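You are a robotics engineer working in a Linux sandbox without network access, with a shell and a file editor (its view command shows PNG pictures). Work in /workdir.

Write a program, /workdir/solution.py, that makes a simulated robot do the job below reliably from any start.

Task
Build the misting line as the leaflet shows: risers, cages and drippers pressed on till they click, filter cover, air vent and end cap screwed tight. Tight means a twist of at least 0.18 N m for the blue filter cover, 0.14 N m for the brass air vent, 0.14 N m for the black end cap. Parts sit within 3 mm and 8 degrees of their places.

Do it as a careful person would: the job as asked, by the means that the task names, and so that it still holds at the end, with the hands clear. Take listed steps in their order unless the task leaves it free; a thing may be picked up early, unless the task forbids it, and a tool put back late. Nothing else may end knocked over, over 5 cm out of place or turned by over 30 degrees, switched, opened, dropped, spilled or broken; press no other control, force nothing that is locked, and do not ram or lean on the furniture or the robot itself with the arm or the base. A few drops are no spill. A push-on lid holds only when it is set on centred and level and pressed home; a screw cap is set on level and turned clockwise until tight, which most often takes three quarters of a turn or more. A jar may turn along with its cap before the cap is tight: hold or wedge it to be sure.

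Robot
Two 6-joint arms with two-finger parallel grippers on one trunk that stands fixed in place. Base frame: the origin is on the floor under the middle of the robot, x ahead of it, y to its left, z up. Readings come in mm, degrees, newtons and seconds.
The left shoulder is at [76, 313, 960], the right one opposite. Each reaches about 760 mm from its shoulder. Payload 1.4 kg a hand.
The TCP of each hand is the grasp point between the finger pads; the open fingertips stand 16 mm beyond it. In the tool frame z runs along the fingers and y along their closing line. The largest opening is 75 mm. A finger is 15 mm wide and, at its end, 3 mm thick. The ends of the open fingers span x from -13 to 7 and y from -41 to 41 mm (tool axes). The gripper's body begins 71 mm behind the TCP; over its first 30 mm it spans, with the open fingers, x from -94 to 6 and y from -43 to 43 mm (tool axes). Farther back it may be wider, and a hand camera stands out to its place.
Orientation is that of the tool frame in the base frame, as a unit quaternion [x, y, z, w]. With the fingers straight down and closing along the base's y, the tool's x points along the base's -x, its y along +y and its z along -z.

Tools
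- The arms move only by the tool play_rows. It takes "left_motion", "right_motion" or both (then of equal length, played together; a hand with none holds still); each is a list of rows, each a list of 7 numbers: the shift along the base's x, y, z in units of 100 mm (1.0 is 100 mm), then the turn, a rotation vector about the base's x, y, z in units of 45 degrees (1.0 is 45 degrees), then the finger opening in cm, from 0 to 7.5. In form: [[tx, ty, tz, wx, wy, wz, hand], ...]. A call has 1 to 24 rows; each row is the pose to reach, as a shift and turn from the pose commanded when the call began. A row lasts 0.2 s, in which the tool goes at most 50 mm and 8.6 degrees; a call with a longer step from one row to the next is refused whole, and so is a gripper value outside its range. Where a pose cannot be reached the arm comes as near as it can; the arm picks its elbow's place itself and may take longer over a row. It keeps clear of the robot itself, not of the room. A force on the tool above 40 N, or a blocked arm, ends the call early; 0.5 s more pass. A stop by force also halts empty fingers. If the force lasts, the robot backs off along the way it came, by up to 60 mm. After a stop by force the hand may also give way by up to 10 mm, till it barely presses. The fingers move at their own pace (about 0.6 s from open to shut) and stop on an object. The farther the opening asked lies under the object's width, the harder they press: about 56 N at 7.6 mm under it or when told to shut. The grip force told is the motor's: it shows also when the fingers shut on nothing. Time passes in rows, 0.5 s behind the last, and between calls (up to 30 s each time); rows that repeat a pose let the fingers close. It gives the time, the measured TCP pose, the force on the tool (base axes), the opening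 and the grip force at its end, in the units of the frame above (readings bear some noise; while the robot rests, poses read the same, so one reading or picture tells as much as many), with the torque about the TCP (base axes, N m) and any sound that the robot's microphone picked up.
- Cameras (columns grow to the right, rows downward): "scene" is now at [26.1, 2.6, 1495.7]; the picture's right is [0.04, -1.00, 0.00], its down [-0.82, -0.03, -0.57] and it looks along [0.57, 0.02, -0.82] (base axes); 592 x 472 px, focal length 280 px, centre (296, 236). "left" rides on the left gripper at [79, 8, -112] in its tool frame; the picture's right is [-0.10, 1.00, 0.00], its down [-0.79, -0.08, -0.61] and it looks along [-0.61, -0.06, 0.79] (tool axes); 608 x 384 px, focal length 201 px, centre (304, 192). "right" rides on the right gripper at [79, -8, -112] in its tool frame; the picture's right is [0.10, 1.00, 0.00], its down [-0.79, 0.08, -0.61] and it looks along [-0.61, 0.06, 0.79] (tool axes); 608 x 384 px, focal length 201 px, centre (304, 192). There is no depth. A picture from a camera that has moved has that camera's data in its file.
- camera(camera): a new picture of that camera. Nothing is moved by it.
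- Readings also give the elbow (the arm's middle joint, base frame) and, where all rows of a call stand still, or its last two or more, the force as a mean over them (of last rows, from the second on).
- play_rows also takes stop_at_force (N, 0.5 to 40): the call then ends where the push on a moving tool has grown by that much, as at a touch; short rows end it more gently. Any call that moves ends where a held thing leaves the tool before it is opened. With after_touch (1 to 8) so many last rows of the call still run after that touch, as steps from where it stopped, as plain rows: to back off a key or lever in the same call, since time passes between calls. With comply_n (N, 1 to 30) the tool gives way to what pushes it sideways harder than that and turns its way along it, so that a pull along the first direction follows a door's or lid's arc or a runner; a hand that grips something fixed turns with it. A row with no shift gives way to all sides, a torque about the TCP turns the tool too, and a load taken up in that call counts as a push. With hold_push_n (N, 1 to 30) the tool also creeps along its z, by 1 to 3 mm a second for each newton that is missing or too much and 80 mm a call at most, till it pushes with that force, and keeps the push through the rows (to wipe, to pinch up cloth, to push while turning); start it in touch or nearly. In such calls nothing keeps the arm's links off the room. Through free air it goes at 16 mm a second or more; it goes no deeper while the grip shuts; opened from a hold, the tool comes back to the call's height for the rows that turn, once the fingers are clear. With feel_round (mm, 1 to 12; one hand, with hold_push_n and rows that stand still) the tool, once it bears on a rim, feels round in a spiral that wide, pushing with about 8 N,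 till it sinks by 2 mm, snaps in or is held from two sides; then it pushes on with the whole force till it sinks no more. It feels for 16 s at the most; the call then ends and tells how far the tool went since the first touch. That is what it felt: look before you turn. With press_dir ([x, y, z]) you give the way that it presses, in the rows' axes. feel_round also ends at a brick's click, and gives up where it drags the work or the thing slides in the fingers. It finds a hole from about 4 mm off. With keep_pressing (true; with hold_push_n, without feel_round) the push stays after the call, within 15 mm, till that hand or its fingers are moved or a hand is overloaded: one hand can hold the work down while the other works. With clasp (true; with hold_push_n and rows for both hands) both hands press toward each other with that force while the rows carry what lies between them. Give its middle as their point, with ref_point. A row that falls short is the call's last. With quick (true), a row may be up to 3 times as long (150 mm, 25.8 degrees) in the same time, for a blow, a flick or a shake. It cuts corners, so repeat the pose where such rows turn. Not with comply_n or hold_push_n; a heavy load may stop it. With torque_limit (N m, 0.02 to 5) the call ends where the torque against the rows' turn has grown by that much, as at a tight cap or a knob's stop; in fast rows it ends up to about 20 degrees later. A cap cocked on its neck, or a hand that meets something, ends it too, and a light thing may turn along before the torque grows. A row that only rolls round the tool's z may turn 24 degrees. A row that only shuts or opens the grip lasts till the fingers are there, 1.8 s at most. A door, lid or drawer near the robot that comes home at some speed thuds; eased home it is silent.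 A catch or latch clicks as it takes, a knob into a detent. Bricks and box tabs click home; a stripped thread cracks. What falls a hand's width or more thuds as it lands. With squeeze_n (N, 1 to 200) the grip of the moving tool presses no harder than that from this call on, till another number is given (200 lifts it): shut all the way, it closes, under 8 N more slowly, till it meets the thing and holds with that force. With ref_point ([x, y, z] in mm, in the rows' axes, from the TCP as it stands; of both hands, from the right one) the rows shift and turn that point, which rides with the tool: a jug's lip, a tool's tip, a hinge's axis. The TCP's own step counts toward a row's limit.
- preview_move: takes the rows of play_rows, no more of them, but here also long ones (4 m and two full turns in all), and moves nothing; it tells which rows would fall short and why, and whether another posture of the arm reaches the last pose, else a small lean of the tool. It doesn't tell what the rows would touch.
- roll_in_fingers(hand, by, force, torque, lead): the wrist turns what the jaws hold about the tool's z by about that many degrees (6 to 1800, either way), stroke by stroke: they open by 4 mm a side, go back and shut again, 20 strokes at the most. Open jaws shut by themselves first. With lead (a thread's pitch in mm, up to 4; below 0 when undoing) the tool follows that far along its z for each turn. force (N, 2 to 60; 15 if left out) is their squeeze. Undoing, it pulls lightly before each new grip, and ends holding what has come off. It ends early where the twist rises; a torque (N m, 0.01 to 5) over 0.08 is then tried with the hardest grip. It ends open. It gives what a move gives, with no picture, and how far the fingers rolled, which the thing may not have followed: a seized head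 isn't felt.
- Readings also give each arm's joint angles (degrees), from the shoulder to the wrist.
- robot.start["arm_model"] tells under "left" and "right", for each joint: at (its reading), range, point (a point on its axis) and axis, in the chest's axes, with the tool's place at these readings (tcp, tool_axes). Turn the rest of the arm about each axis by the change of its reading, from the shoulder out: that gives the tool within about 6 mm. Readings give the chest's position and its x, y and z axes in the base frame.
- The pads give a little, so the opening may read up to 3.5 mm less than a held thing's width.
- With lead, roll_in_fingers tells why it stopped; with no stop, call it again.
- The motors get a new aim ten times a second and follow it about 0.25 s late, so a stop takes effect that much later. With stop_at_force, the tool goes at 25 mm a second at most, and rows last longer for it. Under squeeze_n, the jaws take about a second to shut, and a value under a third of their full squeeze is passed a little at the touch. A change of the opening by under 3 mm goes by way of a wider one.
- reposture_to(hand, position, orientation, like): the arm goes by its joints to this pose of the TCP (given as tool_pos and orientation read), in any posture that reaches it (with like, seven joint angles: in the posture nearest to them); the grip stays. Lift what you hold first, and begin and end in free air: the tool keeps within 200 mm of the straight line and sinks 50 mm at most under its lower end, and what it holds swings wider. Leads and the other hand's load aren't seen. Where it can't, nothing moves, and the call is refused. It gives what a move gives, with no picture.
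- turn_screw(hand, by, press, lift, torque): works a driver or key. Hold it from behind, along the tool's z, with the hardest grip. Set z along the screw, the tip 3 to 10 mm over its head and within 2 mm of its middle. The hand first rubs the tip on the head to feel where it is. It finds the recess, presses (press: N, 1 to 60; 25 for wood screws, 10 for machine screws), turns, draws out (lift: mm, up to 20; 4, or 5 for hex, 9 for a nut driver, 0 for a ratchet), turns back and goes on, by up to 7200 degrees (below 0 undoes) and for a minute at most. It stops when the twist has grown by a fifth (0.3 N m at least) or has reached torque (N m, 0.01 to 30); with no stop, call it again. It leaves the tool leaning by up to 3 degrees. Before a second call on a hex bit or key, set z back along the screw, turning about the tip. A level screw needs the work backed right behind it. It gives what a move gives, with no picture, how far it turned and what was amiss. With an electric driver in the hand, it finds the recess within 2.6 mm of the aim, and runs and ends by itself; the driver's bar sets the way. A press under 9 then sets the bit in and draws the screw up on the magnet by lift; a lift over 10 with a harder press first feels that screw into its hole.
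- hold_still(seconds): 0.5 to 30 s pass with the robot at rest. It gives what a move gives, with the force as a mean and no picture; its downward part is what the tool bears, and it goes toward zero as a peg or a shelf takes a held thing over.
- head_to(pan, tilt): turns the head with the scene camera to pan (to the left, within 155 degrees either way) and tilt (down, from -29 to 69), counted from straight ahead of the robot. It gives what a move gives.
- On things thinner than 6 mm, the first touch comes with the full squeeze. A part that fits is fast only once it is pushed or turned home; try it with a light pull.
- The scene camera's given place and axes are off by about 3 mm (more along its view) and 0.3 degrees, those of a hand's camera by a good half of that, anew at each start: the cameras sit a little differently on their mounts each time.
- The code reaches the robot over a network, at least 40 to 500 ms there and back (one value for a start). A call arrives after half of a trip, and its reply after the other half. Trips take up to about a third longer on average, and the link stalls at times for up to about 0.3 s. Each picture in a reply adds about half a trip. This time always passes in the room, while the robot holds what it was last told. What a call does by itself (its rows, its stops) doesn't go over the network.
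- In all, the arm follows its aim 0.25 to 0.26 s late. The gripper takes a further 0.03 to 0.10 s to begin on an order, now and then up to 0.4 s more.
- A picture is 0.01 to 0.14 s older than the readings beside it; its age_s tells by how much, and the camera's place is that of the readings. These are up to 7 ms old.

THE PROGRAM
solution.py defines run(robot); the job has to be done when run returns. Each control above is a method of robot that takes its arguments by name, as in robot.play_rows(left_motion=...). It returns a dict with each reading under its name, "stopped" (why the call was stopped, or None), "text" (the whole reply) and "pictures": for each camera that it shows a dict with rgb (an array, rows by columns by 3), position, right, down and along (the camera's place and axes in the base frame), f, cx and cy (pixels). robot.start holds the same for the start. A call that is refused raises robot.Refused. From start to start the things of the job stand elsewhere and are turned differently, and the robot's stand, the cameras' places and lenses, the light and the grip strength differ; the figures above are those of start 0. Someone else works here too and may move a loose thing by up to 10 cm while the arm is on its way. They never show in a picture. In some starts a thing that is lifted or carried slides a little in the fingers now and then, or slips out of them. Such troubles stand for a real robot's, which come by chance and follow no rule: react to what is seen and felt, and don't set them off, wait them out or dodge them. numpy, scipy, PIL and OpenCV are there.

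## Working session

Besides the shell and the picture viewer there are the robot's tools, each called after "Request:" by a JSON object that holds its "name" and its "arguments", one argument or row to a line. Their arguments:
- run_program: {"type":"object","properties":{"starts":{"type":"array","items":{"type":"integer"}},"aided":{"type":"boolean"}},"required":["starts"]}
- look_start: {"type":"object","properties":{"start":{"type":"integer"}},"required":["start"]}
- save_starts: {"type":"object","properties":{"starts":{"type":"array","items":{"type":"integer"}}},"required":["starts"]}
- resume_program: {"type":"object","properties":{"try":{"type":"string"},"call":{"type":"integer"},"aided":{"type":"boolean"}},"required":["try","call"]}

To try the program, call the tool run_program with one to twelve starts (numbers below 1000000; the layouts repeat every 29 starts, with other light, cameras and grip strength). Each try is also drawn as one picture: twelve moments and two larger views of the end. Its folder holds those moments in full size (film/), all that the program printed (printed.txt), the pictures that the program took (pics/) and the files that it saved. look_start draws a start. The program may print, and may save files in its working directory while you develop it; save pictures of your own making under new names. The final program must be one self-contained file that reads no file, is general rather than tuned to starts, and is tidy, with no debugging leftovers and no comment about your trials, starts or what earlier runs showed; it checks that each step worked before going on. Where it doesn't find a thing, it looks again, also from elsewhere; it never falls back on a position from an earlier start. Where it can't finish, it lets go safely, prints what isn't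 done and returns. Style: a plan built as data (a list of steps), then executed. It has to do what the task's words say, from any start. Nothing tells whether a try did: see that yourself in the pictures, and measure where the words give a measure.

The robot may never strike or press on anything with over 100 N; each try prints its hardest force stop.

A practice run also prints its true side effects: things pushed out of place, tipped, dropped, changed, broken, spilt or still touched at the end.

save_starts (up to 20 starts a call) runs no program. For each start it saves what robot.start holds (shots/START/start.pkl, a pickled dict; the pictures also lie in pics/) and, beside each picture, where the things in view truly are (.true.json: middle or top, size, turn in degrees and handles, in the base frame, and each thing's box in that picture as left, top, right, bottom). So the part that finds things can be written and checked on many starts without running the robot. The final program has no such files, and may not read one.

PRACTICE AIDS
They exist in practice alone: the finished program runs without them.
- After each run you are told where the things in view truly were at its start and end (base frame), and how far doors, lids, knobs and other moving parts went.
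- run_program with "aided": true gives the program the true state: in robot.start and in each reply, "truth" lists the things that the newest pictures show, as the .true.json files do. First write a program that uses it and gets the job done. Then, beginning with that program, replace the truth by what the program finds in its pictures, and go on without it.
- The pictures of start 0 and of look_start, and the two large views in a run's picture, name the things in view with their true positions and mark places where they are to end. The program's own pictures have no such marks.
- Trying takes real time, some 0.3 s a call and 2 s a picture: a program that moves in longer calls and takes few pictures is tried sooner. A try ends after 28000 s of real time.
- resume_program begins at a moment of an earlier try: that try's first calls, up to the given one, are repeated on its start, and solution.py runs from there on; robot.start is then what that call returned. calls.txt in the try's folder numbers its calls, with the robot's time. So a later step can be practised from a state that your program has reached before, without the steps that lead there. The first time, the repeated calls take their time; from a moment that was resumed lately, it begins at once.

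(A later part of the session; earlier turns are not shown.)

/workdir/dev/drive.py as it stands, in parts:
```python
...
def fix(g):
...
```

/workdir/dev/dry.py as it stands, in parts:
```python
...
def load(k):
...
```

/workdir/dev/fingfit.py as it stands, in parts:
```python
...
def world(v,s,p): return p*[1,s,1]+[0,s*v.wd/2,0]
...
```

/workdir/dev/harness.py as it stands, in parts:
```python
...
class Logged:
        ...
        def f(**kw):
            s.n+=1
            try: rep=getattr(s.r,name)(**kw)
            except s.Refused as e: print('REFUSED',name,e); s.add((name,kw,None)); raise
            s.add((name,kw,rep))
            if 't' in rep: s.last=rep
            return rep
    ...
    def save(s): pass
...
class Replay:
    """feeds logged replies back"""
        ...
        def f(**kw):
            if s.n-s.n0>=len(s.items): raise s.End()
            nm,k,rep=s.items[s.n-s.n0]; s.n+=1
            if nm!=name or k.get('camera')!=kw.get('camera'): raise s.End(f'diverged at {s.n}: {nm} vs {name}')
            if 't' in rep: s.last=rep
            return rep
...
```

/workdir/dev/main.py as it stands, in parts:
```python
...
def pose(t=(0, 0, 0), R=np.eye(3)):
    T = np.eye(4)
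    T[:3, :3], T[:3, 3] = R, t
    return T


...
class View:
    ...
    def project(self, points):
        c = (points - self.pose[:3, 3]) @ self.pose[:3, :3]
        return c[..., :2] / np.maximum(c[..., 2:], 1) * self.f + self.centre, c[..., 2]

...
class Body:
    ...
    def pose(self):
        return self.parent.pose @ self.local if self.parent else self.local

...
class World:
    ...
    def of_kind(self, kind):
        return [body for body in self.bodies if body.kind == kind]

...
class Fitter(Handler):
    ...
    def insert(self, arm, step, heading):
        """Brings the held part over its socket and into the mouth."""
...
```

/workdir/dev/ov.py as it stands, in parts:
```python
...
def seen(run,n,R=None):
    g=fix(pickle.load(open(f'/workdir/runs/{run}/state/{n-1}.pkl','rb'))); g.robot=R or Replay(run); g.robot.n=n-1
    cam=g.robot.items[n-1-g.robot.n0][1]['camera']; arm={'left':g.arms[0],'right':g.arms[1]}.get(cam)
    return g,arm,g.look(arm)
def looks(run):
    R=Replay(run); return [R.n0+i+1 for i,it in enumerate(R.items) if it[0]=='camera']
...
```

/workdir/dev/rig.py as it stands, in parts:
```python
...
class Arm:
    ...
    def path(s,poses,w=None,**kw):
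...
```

```bash
cd /workdir && sed -n 280,364p runs/047_start4004/log.txt | cut -c1-240; cat dev/ov.py | head -60
```

```text
  [894] push n=2 at=[0.56 0.75 -0.13] force=[2.9 2.2 1.7] part=spinner:0.52
  [898] left part=spinner:0.78 at=[0.41 0.26 0.33] lean=[0.91 -0.49]
## green cage state 898 t=1764.9 real=1678 cpu=78
  [898] way arm=left cost=0.13 angles=[45.0 -55.1 -19.2] sign=0.71
  [902] hover part=cage:0.67 moved=[0 0 -0]
  [907] around part=cage:0.69 off=[1.2 -0.68 -0.69]
  [909] rest off=[0.79 0.17 0.67] elbow=82.40
  [910] grip width=27.90
  [912] held part=cage:0.68 width=27.90 shift=[-0.4 -0.37 1.1 0.4 1.6 -0.38]
  [914] trouble step=green cage what=the left arm was stopped: stopped in row 2 (left hand): the held thing left the tool; the commanded pose is now the measured one heard=thud
  [914] LOST part=cage:0.68 at=[403.4 -174.0 860.6] heard=thud
  [926] examine spot=[387.4 -159.8 752.0] views=3 found=True fit=[0.69 1.9 1.1] foot=[419.8 -156.4 753.4] axis=[-0.98 -0.18 0.05]
  [932] verify scores=[0.45 0.47 0.41] foot=[419.1 -157.0 756.1] axis=[-0.99 -0.16 0.02]
  [932] way arm=right cost=0.82 angles=[61.0 0.81 35.9] sign=0.87
  [934] hover part=cage:0.73 moved=[0.03 -0.02 0.01]
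  [939] around part=cage:0.73 off=[-0.08 1.0 -2.5]
  [941] rest off=[-0.16 0.39 -1.1] elbow=129.00
  [942] grip width=27.90
  [944] held part=cage:0.67 width=27.90 shift=[0.36 0.03 0.23 0.04 0.3 -0.07]
  [947] held part=cage:0.69 width=27.90 shift=[0 -0.09 -0.05 0.1 0.09 -0.18]
  [955] held part=cage:0.56 width=27.90 shift=[-0.02 -0.04 -0.01 0.02 -0.03 -0.04]
  [960] rim aim=[0.71 0.39 1.5] nod=[2.3 1.4 0.32] at=[2.1 1.8 -0.55] want=[0 0] force=[0.4 0.3 2.5] elbow=60.10
  [966] in aim=[0.38 0.66 2.3] nod=[0.19 0.19 -1.2] at=[0.34 -0.45 -6.8] want=[-1.0 -0.77] force=[2.0 1.0 0.8] elbow=61.60
  [968] push n=2 at=[0.24 -0.87 -2.4] force=[-3.2 -0.6 1.8] heard=snap part=cage:0.56
  [972] left part=cage:0.65 at=[0.18 0.08 0.24] lean=[-0.12 -0.57]
## yellow cage state 972 t=1892.9 real=1795 cpu=93
  [972] way arm=right cost=0.63 angles=[58.0 2.1 31.6] sign=0.85
  [975] hover part=cage:0.67 moved=[-0.01 -0 0]
  [983] around part=cage:0.54 off=[-0.04 0.35 -5.7]
  [986] rest off=[0.17 0 -0.1] elbow=48.00
  [987] grip width=27.90
  [989] held part=cage:0.70 width=27.90 shift=[0.71 -0.28 1.0 0.26 0.46 -0.41]
  [992] held part=cage:0.59 width=27.90 shift=[-0.08 -0.03 0.09 0.09 0.02 -0.15]
  [998] held part=cage:0.55 width=27.90 shift=[-0.04 0 0.13 0.01 0.11 -0.02]
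  [1001] rim aim=[-0.12 -0.19 5.4] nod=[1.1 0.49 0.22] at=[2.8 1.0 -0.68] want=[0 0] force=[0.3 0.6 4.4] elbow=71.60
  [1007] rim aim=[0.29 -0.02 1.7] nod=[0.4 0.33 0.14] at=[0.75 0.96 -0.56] want=[-0.82 -0.33] force=[0.4 -0.4 2.6] elbow=73.00
  [1010] held part=cage:0.73 width=27.90 shift=[-0.06 -0.01 0.12 0.01 -0.01 -0.02]
  [1016] rim aim=[1.3 0.92 6.5] nod=[0.83 0.16 -0.16] at=[1.2 0.05 -1.2] want=[-0.31 -0.39] force=[-0.4 0.2 1.7] elbow=72.00
  [1023] in aim=[0.3 0.03 2.0] nod=[0.07 -0.7 -0.38] at=[-0.1 -0.47 -5.1] want=[-1.4 -0.92] force=[0.8 1.0 0.5] elbow=73.30
  [1025] push n=2 at=[0.9 -1.1 -2.2] force=[-0.3 -0.2 3.7] heard=snap part=cage:0.73
  [1029] left part=cage:0.62 at=[0.05 -0.31 0.04] lean=[-0.29 0.33]
## blue cage state 1029 t=1979.1 real=1874 cpu=97
  [1029] way arm=left cost=1.12 angles=[61.0 189.0 -29.3] sign=0.87
  [1033] hover part=cage:0.45 moved=[0.13 0.01 -0.31]
  [1037] around part=cage:0.43 off=[0.35 -0.33 -2.5]
  [1040] rest off=[-0.4 1.2 -0.97] elbow=63.80
  [1041] grip width=28.50
  [1043] held part=cage:0.39 width=28.50 shift=[0 0 0 0 0 0]
  [1047] held part=cage:0.58 width=28.20 shift=[-1.4 -1.3 1.3 0.89 -2.2 -1.6]
  [1055] held part=cage:0.54 width=28.20 shift=[-0.03 0.01 0.03 -0.05 -0.12 0.08]
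  [1061] trouble step=blue cage what=the left arm was stopped: stopped in row 7 (left hand): the arm was blocked; the commanded pose is now the measured one
  [1066] unseen part=cage:0.24
  [1067] held part=cage:0.39 width=27.90 shift=[1.4 1.3 -1.4 -0.84 2.3 1.6]
  [1076] held part=cage:0.41 width=27.90 shift=[-2.1 -0.18 -2.8 0.13 0.71 -0.24]
  [1081] trouble step=blue cage what=the left arm was stopped: stopped in row 5 (left hand): the arm was blocked; the commanded pose is now the measured one
  [1084] put back part=cage:0.28
  [1086] unseen part=cage:0.19
  [1087] held part=cage:0.48 width=27.90 shift=[7.2 -0.39 -10.2 0.34 14.7 -0.48]
  [1103] examine spot=[430.4 -2.2 752.0] views=3 found=True fit=[0.61 1.8 0.84] foot=[431.3 -0.16 782.1] axis=[0.01 0.01 -1.0]
  [1110] verify scores=[0.71 0.73 0.68] foot=[431.0 -0.36 783.7] axis=[-0.01 -0.01 -1.0]
  [1110] way arm=right cost=0.91 angles=[135.0 217.0 182.0] place=[443.1 -13.1 773.2 -0.61 0.61 -0.5] sign=-0.71
  [1113] hover part=cage:0.57 moved=[0.09 -0.06 -0.37]
  [1119] around part=cage:0.33 off=[0.13 -0.27 -4.1]
  [1121] rest off=[0.3 -0.54 -0.61] elbow=122.80
  [1122] grip width=27.90
  [1124] held part=cage:0.33 width=27.90 shift=[0 0 0 0 0 0]
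  [1128] held part=cage:0.69 width=27.90 shift=[0.33 -0.01 -0.75 0.02 0.14 -0.02]
  [1144] examine spot=[435.6 1.8 752.0] views=3 found=True fit=[0.67 1.8 1.1] foot=[455.3 -21.3 753.4] axis=[-0.63 0.78 0.03]
  [1151] verify scores=[0.5 0.45 0.46] foot=[454.6 -21.6 755.5] axis=[-0.62 0.78 -0.02]
  [1151] way arm=right cost=0.99 angles=[67.0 105.0 66.9] sign=0.92
  [1153] hover part=cage:0.59 moved=[-0.03 -0 0.07]
  [1159] around part=cage:0.39 off=[-0.48 0.16 -1.1]
  [1164] rest off=[0.58 0.04 1.9] elbow=59.20
  [1165] grip width=27.90
  [1167] held part=cage:0.38 width=27.90 shift=[0 0 0 0 0 0]
  [1171] held part=cage:0.69 width=27.90 shift=[-0.94 0.39 1.0 -0.25 -2.4 0.58]
  [1176] held part=cage:0.55 width=27.90 shift=[0.06 -0.06 -0.14 0.06 -0.09 -0.13]
  [1182] rim aim=[0.41 1.4 3.3] nod=[2.4 1.1 0.73] at=[3.3 0.67 -0.14] want=[0 0] force=[-0.4 1.0 1.8] elbow=71.90
  [1188] rim aim=[0.93 -0.5 3.0] nod=[0.72 -0.59 1.1] at=[0.61 0.38 0.27] want=[-1.0 -0.48] force=[-0.6 0.1 2.4] elbow=73.50
  [1191] held part=cage:0.68 width=27.90 shift=[0.05 -0.03 -0.1 0.04 -0.02 -0.08]
  [1196] rim aim=[0.58 0.65 4.4] nod=[0.44 -0.13 -0.01] at=[0.26 0.63 -1.0] want=[-0.7 0.18] force=[-0.1 -0.1 1.7] elbow=72.20
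  [1200] in aim=[0.45 0.29 2.0] nod=[0.38 -0.35 -0.91] at=[0.89 -2.6 -7.7] want=[-0.37 0.41] force=[-3.8 -0.2 0.6] elbow=72.60
  [1202] push n=2 at=[0.21 0.45 -1.3] force=[0.1 -0.4 2.3] heard=snap part=cage:0.68
  [1206] left part=cage:0.61 at=[0.11 -0.07 0.34] lean=[0.25 -0.47]
## end state 1210 t=2305.3 real=2162 cpu=132
"""ov.py RUN half n n n : overlays of looks (call numbers), centred on the fingertips"""
import sys; sys.path.insert(0,'/workdir/dev')
from drive import *
from tfind import draw
from PIL import Image
def seen(run,n,R=None):
    g=fix(pickle.load(open(f'/workdir/runs/{run}/state/{n-1}.pkl','rb'))); g.robot=R or Replay(run); g.robot.n=n-1
    cam=g.robot.items[n-1-g.robot.n0][1]['camera']; arm={'left':g.arms[0],'right':g.arms[1]}.get(cam)
    return g,arm,g.look(arm)
def looks(run):
    R=Replay(run); return [R.n0+i+1 for i,it in enumerate(R.items) if it[0]=='camera']
if __name__=='__main__':
    batch,half=sys.argv[1],int(sys.argv[2]); ims=[]; run=None; size=260
    for a in sys.argv[3:]:
        st,_,n=a.rpartition(':'); n=int(n)
        if st: run=f'{batch}_start{st}'; R=Replay(run)
        g,arm,v=seen(run,n,R)
        c=v.project(carry(arm.pose,PINCH)[None])[0][0] if arm else np.array([296,236.]); h=half
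        c=np.clip(c,h,v.corner-h) if h<190 else np.array([304,192]); sc=size/2/h
        crop=[c[0]-h,max(c[1]-h,0),c[0]+h,c[1]+h]
        raw=cv2.resize(np.clip(v.rgb,0,255).astype(np.uint8),None,fx=sc,fy=sc,interpolation=cv2.INTER_CUBIC)[int(crop[1]*sc):int(crop[3]*sc),int(crop[0]*sc):int(crop[2]*sc)]
        if arm: raw=raw[::-1,::-1]
        pair=[cv2.resize(np.ascontiguousarray(i),(size,size)) for i in(raw,draw(g.world,v,sc,crop))]
        cv2.putText(pair[0],a,(3,14),0,.5,(255,255,0)); ims.append(np.hstack(pair))
        print(a,' '.join(f'{b.kind}{"*"*b.held}:{b.score:.2f}' for b in g.world.bodies if b.score is not None and (not arm or np.linalg.norm(b.pose[:3,3]-arm.pose[:3,3])<h+45)))
    while len(ims)%3: ims.append(0*ims[0])
    Image.fromarray(np.vstack([np.hstack(ims[i:i+3]) for i in range(0,len(ims),3)])).save('/workdir/tmp/a.png')
```

```bash
cd /workdir && grep -n -E "examine|LOST|verify|trouble|found|lost|moved away|unseen" runs/047_start4004/log.txt | cut -c1-240 | head -40; head -20 runs/047_start4004/log.txt | cut -c1-200; cat > tmp/q.py <<'E'
import sys; sys.path.insert(0,'/workdir/dev')
from drive import *
import os
run='047_start4004'
ns=sorted(int(f[:-4]) for f in os.listdir(f'runs/{run}/state'))
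prev=None
for n in ns:
    if n<880 and n%100>8: continue
    if n>1050: break
    g=fix(pickle.load(open(f'/workdir/runs/{run}/state/{n}.pkl','rb')))
    s=' | '.join((f'{np.round(b.pose[:3,3])} ax={np.round(b.pose[:3,2],1)} T={b.tumbled} F={b.fitted} sc={b.score and round(b.score,2)}' if b.known else f'unknown fallen={b.fallen}') for b in g.world.of_kind('cage'))
    if s!=prev: print(n,s)
    prev=s
E
python3 tmp/q.py 2>&1 | cut -c1-300 | tail -60
```

```text
69:  [233] trouble step=end cap what=the end cap isn't where it was
289:  [914] trouble step=green cage what=the left arm was stopped: stopped in row 2 (left hand): the held thing left the tool; the commanded pose is now the measured one heard=thud
290:  [914] LOST part=cage:0.68 at=[403.4 -174.0 860.6] heard=thud
291:  [926] examine spot=[387.4 -159.8 752.0] views=3 found=True fit=[0.69 1.9 1.1] foot=[419.8 -156.4 753.4] axis=[-0.98 -0.18 0.05]
292:  [932] verify scores=[0.45 0.47 0.41] foot=[419.1 -157.0 756.1] axis=[-0.99 -0.16 0.02]
330:  [1061] trouble step=blue cage what=the left arm was stopped: stopped in row 7 (left hand): the arm was blocked; the commanded pose is now the measured one
331:  [1066] unseen part=cage:0.24
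334:  [1081] trouble step=blue cage what=the left arm was stopped: stopped in row 5 (left hand): the arm was blocked; the commanded pose is now the measured one
336:  [1086] unseen part=cage:0.19
338:  [1103] examine spot=[430.4 -2.2 752.0] views=3 found=True fit=[0.61 1.8 0.84] foot=[431.3 -0.16 782.1] axis=[0.01 0.01 -1.0]
339:  [1110] verify scores=[0.71 0.73 0.68] foot=[431.0 -0.36 783.7] axis=[-0.01 -0.01 -1.0]
347:  [1144] examine spot=[435.6 1.8 752.0] views=3 found=True fit=[0.67 1.8 1.1] foot=[455.3 -21.3 753.4] axis=[-0.63 0.78 0.03]
348:  [1151] verify scores=[0.5 0.45 0.46] foot=[454.6 -21.6 755.5] axis=[-0.62 0.78 -0.02]
  [17] survey missing=[]
## seal state 17 t=40.3 real=49 cpu=12
  [17] way arm=left cost=0.00 angles=[35.0 -2.6 -6.6] sign=0.57
  [20] hover part=seal:0.82 moved=[-0.06 -0 0.11]
  [24] around part=seal:0.69 off=[0.78 -0.2 -2.0]
  [27] rest off=[-1.1 0.11 -0.04] elbow=131.10
  [28] grip width=52.50
  [30] held part=seal:0.78 width=52.50 shift=[-0.26 -0.09 0.28 0.04 0.5 -0.03]
  [33] held part=seal:0.82 width=52.50 shift=[-0.18 -0.04 0.16 0.09 -0.37 -0.07]
  [35] held part=seal:0.79 width=52.50 shift=[-0.09 -0.01 0.1 0 -0.08 -0]
  [38] rim aim=[0.95 -0.49 6.0] nod=[-0.86 -0.18 -0.34] at=[-0.9 -0.13 -0.97] want=[0 0] force=[-0.7 -0.8 2.2] elbow=76.20
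  [46] rim aim=[1.1 -0.79 5.6] nod=[0.24 -0.78 0.37] at=[0.38 -1.4 -0.22] want=[0.84 0.08] force=[-1.1 0.6 3.7] elbow=75.80
  [49] held part=seal:0.78 width=52.50 shift=[-0.06 -0 0.08 0.01 -0.03 -0]
  [55] in aim=[0.47 0.32 4.1] nod=[-0.09 1.2 -2.8] at=[-0.53 0.8 -6.7] want=[0.4 0.37] force=[0 -0.1 0.3] elbow=76.10
  [58] push n=2 at=[-0.13 0.38 2.7] force=[-0.4 0.8 4.6] part=seal:0.41
  [62] left part=seal:0.72 at=[-0.07 -0.56 0.01] lean=[0.21 0.84]
## screen state 62 t=106.4 real=106 cpu=14
  [62] way arm=left cost=0.00 angles=[35.0 10.1 -6.6] sign=0.57
  [65] hover part=screen:0.86 moved=[-0.14 -0.15 0.05]
  [71] around part=screen:0.77 off=[-0.33 -0.32 -2.2]
3 unknown fallen=False | unknown fallen=False | unknown fallen=False
5 [ 399. -178.  740.] ax=[-0. -0.  1.] T=False F=False sc=None | [ 570. -291.  740.] ax=[-0. -0.  1.] T=False F=False sc=None | [ 775. -272.  740.] ax=[-0. -0.  1.] T=False F=False sc=None
7 [ 398. -178.  740.] ax=[-0.  0.  1.] T=False F=False sc=0.68 | [ 569. -290.  740.] ax=[-0.  0.  1.] T=False F=False sc=0.79 | [ 776. -272.  740.] ax=[-0. -0.  1.] T=False F=False sc=0.77
101 [ 396. -180.  740.] ax=[0. 0. 1.] T=False F=False sc=None | [ 569. -293.  740.] ax=[ 0. -0.  1.] T=False F=False sc=None | [ 774. -273.  740.] ax=[-0. -0.  1.] T=False F=False sc=None
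305 [ 396. -179.  740.] ax=[0. 0. 1.] T=False F=False sc=None | [ 569. -293.  740.] ax=[ 0. -0.  1.] T=False F=False sc=None | [ 774. -273.  740.] ax=[-0. -0.  1.] T=False F=False sc=None
407 [ 396. -179.  740.] ax=[0. 0. 1.] T=False F=False sc=None | [ 569. -293.  740.] ax=[0. 0. 1.] T=False F=False sc=None | [ 774. -273.  740.] ax=[-0. -0.  1.] T=False F=False sc=None
601 [ 396. -179.  741.] ax=[0. 0. 1.] T=False F=False sc=None | [ 568. -293.  740.] ax=[0. 0. 1.] T=False F=False sc=None | [ 774. -273.  739.] ax=[-0.  0.  1.] T=False F=False sc=0.77
602 [ 395. -179.  741.] ax=[0. 0. 1.] T=False F=False sc=None | [ 568. -293.  740.] ax=[0. 0. 1.] T=False F=False sc=None | [ 774. -273.  739.] ax=[-0.  0.  1.] T=False F=False sc=0.79
703 [ 396. -179.  741.] ax=[0. 0. 1.] T=False F=False sc=None | [ 568. -293.  740.] ax=[0. 0. 1.] T=False F=False sc=None | [ 775. -273.  739.] ax=[-0.  0.  1.] T=False F=False sc=None
704 [ 395. -179.  741.] ax=[0. 0. 1.] T=False F=False sc=None | [ 568. -293.  740.] ax=[0. 0. 1.] T=False F=False sc=None | [ 775. -273.  739.] ax=[-0.  0.  1.] T=False F=False sc=None
880 [ 395. -179.  741.] ax=[0. 0. 1.] T=False F=False sc=None | [ 568. -293.  740.] ax=[ 0. -0.  1.] T=False F=False sc=None | [ 775. -273.  739.] ax=[ 0. -0.  1.] T=False F=False sc=0.63
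885 [ 395. -179.  741.] ax=[0. 0. 1.] T=False F=False sc=None | [ 568. -293.  740.] ax=[ 0. -0.  1.] T=False F=False sc=None | [ 775. -273.  739.] ax=[ 0. -0.  1.] T=False F=False sc=None
906 [ 395. -179.  741.] ax=[0. 0. 1.] T=False F=False sc=0.67 | [ 568. -293.  740.] ax=[ 0. -0.  1.] T=False F=False sc=0.85 | [ 775. -273.  739.] ax=[ 0. -0.  1.] T=False F=False sc=0.74
911 [ 393. -179.  760.] ax=[ 0. -0.  1.] T=False F=False sc=0.69 | [ 568. -293.  740.] ax=[ 0. -0.  1.] T=False F=False sc=0.79 | [ 775. -273.  739.] ax=[ 0. -0.  1.] T=False F=False sc=0.71
919 unknown fallen=True | [ 568. -293.  740.] ax=[ 0. -0.  1.] T=False F=False sc=0.82 | [ 775. -273.  739.] ax=[ 0. -0.  1.] T=False F=False sc=0.74
921 unknown fallen=True | [ 568. -293.  740.] ax=[ 0. -0.  1.] T=False F=False sc=0.73 | [ 775. -273.  739.] ax=[ 0. -0.  1.] T=False F=False sc=0.85
923 unknown fallen=True | [ 568. -293.  740.] ax=[ 0. -0.  1.] T=False F=False sc=0.69 | [ 775. -273.  739.] ax=[ 0. -0.  1.] T=False F=False sc=None
925 unknown fallen=True | [ 568. -293.  740.] ax=[ 0. -0.  1.] T=False F=False sc=0.71 | [ 775. -273.  739.] ax=[ 0. -0.  1.] T=False F=False sc=0.83
927 [ 420. -156.  753.] ax=[-1.  -0.2  0.1] T=True F=False sc=None | [ 568. -293.  740.] ax=[ 0. -0.  1.] T=False F=False sc=0.55 | [ 775. -273.  739.] ax=[ 0. -0.  1.] T=False F=False sc=0.73
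929 [ 419. -157.  756.] ax=[-1.  -0.2  0. ] T=True F=False sc=0.45 | [ 568. -293.  740.] ax=[ 0. -0.  1.] T=False F=False sc=0.7 | [ 775. -273.  739.] ax=[ 0. -0.  1.] T=False F=False sc=None
931 [ 419. -157.  756.] ax=[-1.  -0.2  0. ] T=True F=False sc=0.47 | [ 568. -293.  740.] ax=[ 0. -0.  1.] T=False F=False sc=0.69 | [ 775. -273.  739.] ax=[ 0. -0.  1.] T=False F=False sc=0.79
933 [ 419. -157.  756.] ax=[-1.  -0.2  0. ] T=True F=False sc=0.41 | [ 568. -293.  740.] ax=[ 0. -0.  1.] T=False F=False sc=0.46 | [ 775. -273.  739.] ax=[ 0. -0.  1.] T=False F=False sc=0.47
938 [ 419. -157.  756.] ax=[-1.  -0.2  0. ] T=True F=False sc=None | [ 568. -293.  740.] ax=[0. 0. 1.] T=False F=False sc=0.73 | [ 775. -273.  739.] ax=[ 0. -0.  1.] T=False F=False sc=0.55
943 [ 419. -157.  756.] ax=[-1.  -0.2  0. ] T=True F=False sc=None | [ 570. -293.  765.] ax=[-0.  0.  1.] T=False F=False sc=0.73 | [ 775. -273.  739.] ax=[ 0. -0.  1.] T=False F=False sc=0.45
946 [ 419. -157.  756.] ax=[-1.  -0.2  0. ] T=True F=False sc=None | [622. 103. 921.] ax=[ 0. -0.  1.] T=False F=False sc=0.67 | [ 775. -273.  739.] ax=[ 0. -0.  1.] T=False F=False sc=0.4
954 [ 419. -157.  756.] ax=[-1.  -0.2  0. ] T=True F=False sc=None | [621. 105. 882.] ax=[ 0. -0.  1.] T=False F=False sc=0.69 | [ 775. -273.  739.] ax=[ 0. -0.  1.] T=False F=False sc=None
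971 [ 419. -157.  756.] ax=[-1.  -0.2  0. ] T=True F=False sc=None | [621. 105. 866.] ax=[0. 0. 1.] T=False F=True sc=0.56 | [ 775. -273.  739.] ax=[ 0. -0.  1.] T=False F=False sc=None
972 [ 419. -157.  756.] ax=[-1.  -0.2  0. ] T=True F=False sc=None | [621. 105. 866.] ax=[-0.  0.  1.] T=False F=True sc=0.65 | [ 775. -273.  739.] ax=[ 0. -0.  1.] T=False F=False sc=None
982 [ 419. -157.  756.] ax=[-1.  -0.2  0. ] T=True F=False sc=None | [621. 105. 866.] ax=[-0.  0.  1.] T=False F=True sc=None | [ 775. -273.  739.] ax=[ 0. -0.  1.] T=False F=False sc=0.67
988 [ 419. -157.  756.] ax=[-1.  -0.2  0. ] T=True F=False sc=None | [621. 105. 866.] ax=[-0.  0.  1.] T=False F=True sc=None | [ 772. -275.  757.] ax=[ 0. -0.  1.] T=False F=False sc=0.54
991 [ 419. -157.  756.] ax=[-1.  -0.2  0. ] T=True F=False sc=None | [621. 105. 866.] ax=[-0.  0.  1.] T=False F=True sc=None | [623.  43. 917.] ax=[ 0. -0.  1.] T=False F=False sc=0.7
997 [ 419. -157.  756.] ax=[-1.  -0.2  0. ] T=True F=False sc=None | [621. 105. 866.] ax=[-0.  0.  1.] T=False F=True sc=0.71 | [621.  45. 882.] ax=[0. 0. 1.] T=False F=False sc=0.59
1009 [ 419. -157.  756.] ax=[-1.  -0.2  0. ] T=True F=False sc=None | [621. 105. 867.] ax=[-0. -0.  1.] T=False F=True sc=0.61 | [621.  47. 877.] ax=[-0. -0.  1.] T=False F=False sc=0.55
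1028 [ 419. -157.  756.] ax=[-1.  -0.2  0. ] T=True F=False sc=None | [621. 105. 866.] ax=[-0. -0.  1.] T=False F=True sc=0.55 | [621.  45. 866.] ax=[0. 0. 1.] T=False F=True sc=0.73
1029 [ 419. -157.  756.] ax=[-1.  -0.2  0. ] T=True F=False sc=None | [621. 105. 866.] ax=[-0. -0.  1.] T=False F=True sc=0.64 | [621.  45. 866.] ax=[0. 0. 1.] T=False F=True sc=0.62
1036 [ 419. -157.  756.] ax=[-1.  -0.2  0. ] T=True F=False sc=0.45 | [621. 105. 866.] ax=[-0. -0.  1.] T=False F=True sc=None | [621.  45. 866.] ax=[0. 0. 1.] T=False F=True sc=None
1042 [ 419. -157.  773.] ax=[-1.  -0.2  0. ] T=False F=False sc=0.43 | [621. 105. 866.] ax=[-0. -0.  1.] T=False F=True sc=None | [621.  45. 866.] ax=[0. 0. 1.] T=False F=True sc=None
1046 [619. -14. 920.] ax=[0. 0. 1.] T=False F=False sc=0.39 | [621. 105. 866.] ax=[-0. -0.  1.] T=False F=True sc=None | [621.  45. 866.] ax=[0. 0. 1.] T=False F=True sc=None
```

```bash
cd /workdir/dev && python3 ov.py 047 70 4004:1033 1037 1043 1047 1055 1153 1159 1167 1171 2>&1 | cut -c1-200; cat drive.py | head -150
```

```text
4004:1033 cage:0.45
1037 cage:0.43
1043 cage*:0.39
1047 cage*:0.58 cage:0.52 spinner:0.45 spinner:0.50 nozzle:0.75 nozzle:0.44
1055 cage*:0.54 cage:0.53 spinner:0.45 spinner:0.49 nozzle:0.72 nozzle:0.46
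1153 cage:0.59
1159 cage:0.39
1167 cage*:0.38
1171 cage*:0.69 cage:0.68 spinner:0.36 spinner:0.83 nozzle:0.87 nozzle:0.52
"""dev driver: logs to log.txt, snapshots before each look and step"""
from harness import *
from main import *
LOG=None; G=None
def fmt(v):
    if isinstance(v,Body): return f'{v.kind}:{v.score or 0:.2f}'
    if isinstance(v,np.ndarray): return '['+' '.join(f'{x:.2f}'.rstrip('0').rstrip('.') if abs(x)<.995 else f'{x:.1f}' for x in v.ravel())+']'
    if isinstance(v,(float,np.floating)): return f'{v:.2f}'
    return str(v)
def note(tag,**k):
    print(f'  [{G.robot.n}] {tag}',' '.join(f'{a}={fmt(b)}' for a,b in k.items() if b is not None and not(isinstance(b,str) and not b)),file=LOG,flush=True)
_look=Rig.look
def look(self,arm=None):
    if isinstance(self.robot,Logged): snapshot(self,None)
    return _look(self,arm)
Rig.look=look
def fix(g):
    g.__class__=Fitter
    if not hasattr(g,'parts'): g.parts={'manifold':g.world.line}
    g.heard=''; g.surveyed=True
    if not hasattr(g,'blocked'): g.blocked=[]
    for a in g.arms:
        if not hasattr(a,'gripped'): a.gripped=a.load and a.load.local
        if not hasattr(a,'lead'): a.lead=np.zeros(6)
        a.fingers.pieces,a.rest=hand_shape(a.width)
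    for b in g.world.bodies:
        b.pieces=SHAPES[b.kind]
        if not hasattr(b,'home'): b.home=None
        for k,v in (('leeway',0),('fallen',False),('tumbled',False),('lost_at',np.array([550,0,740.]))):
            if not hasattr(b,k): setattr(b,k,v)
    for k in PACKED: g.parts[k]=g.world.of_kind(k)[0]
    for b in g.world.members:
        if isinstance(b,Body) and b.slack is not None and np.ndim(b.slack)==1: b.slack=np.diag(b.slack**2)
    return g
def begin(robot,state=None):
    global LOG,G
    LOG=open('log.txt','w'); main.note=note
    G=fix(restore(robot,*state)) if state else Fitter(Logged(robot))
    return G
def drive(robot,state=None,steps=None):
    g=begin(robot,state); t0=time.time(); c0=time.process_time()
    try:
        if not state: g.survey(); note('survey',missing=[b.kind for b in g.world.bodies if not b.known])
        for step in PLAN:
            if step.name in g.parts or steps and not any(s in step.name for s in steps) or step.host not in g.parts: continue
            snapshot(g,None); print(f'## {step.name} state {g.robot.n} t={g.robot.last["t"]} real={time.time()-t0:.0f} cpu={time.process_time()-c0:.0f}',file=LOG,flush=True)
            if not g.carry_out(step):
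                print('NOT DONE',step.name)
                g.leave()
        snapshot(g,None)
        g.leave()
    except Exception: traceback.print_exc(file=sys.stdout); traceback.print_exc(file=LOG)
    print(f'## end state {g.robot.n} t={g.robot.last["t"]} real={time.time()-t0:.0f} cpu={time.process_time()-c0:.0f}',file=LOG,flush=True)
    g.robot.save()
```

View /workdir/tmp/a.png

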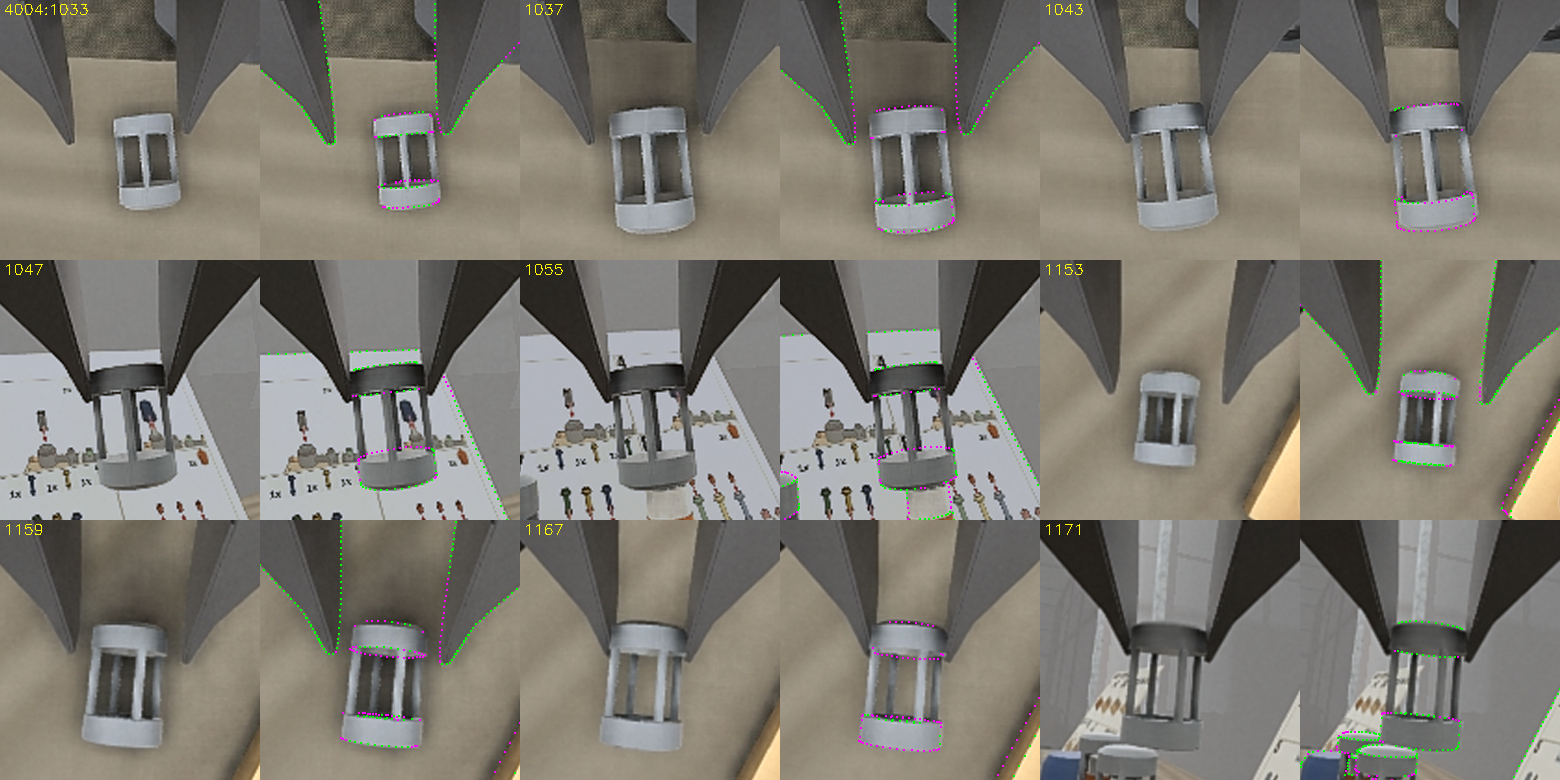

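```bash
cd /workdir/dev && cat > ../tmp/pv.py <<'E'
"""pv.py RUN x,y,z radius n n n : raw crops round a point"""
import sys; sys.path.insert(0,'/workdir/dev')
from ov import *
run=sys.argv[1]; P=np.array(eval(sys.argv[2]),float); rad=float(sys.argv[3]); R=Replay(run); ims=[]
L=[n for n in looks(run) if int(sys.argv[4])<=n<=int(sys.argv[5])]
for n in L:
    g,arm,v=seen(run,n,R)
    uv,ahead=v.project(P[None]); uv=uv[0]; h=rad*v.f/ahead[0]
    s=130/h
    M=np.array([[s,0,130-s*uv[0]],[0,s,130-s*uv[1]]])
    im=cv2.warpAffine(np.clip(v.rgb,0,255).astype(np.uint8),M,(260,260),flags=cv2.INTER_CUBIC)
    im=np.ascontiguousarray(im[::-1,::-1]) if arm else im
    cv2.putText(im,str(n),(3,14),0,.5,(255,255,0)); ims.append(im)
    print(n,np.round(v.pose[:3,3]-P),round(ahead[0]))
while len(ims)%6: ims.append(0*ims[0])
Image.fromarray(np.vstack([np.hstack(ims[i:i+6]) for i in range(0,len(ims),6)])).save('/workdir/tmp/a.png')
E
python3 ../tmp/pv.py 047_start4004 398,-160,755 45 915 934; grep -l "examine" ../runs/0[34]*/log.txt | tail -30
```

```text
920 [-89.   3. 203.] 184
922 [-106.   14.  205.] 202
924 [-106.  -24.  206.] 203
926 [-65. -80. 207.] 198
928 [-96.  12. 205.] 194
930 [-85. -43. 207.] 191
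932 [-45. -85. 206.] 192
934 [  25. -137.   52.] -22
../runs/037_start14/log.txt
../runs/037_start16/log.txt
../runs/037_start17/log.txt
../runs/037_start18/log.txt
../runs/037_start19/log.txt
../runs/037_start20/log.txt
../runs/039_start2032/log.txt
../runs/039_start2053/log.txt
../runs/040_start1/log.txt
../runs/040_start10/log.txt
../runs/040_start13/log.txt
../runs/040_start21/log.txt
../runs/040_start24/log.txt
../runs/040_start3/log.txt
../runs/040_start6/log.txt
../runs/040_start8/log.txt
../runs/041_start0/log.txt
../runs/041_start11/log.txt
../runs/041_start12/log.txt
../runs/041_start15/log.txt
../runs/041_start2/log.txt
../runs/041_start22/log.txt
../runs/041_start5/log.txt
../runs/041_start7/log.txt
../runs/042_start5/log.txt
../runs/045_start3018/log.txt
../runs/045_start3024/log.txt
../runs/047_start4004/log.txt
../runs/047_start4006/log.txt
../runs/047_start4022/log.txt
```

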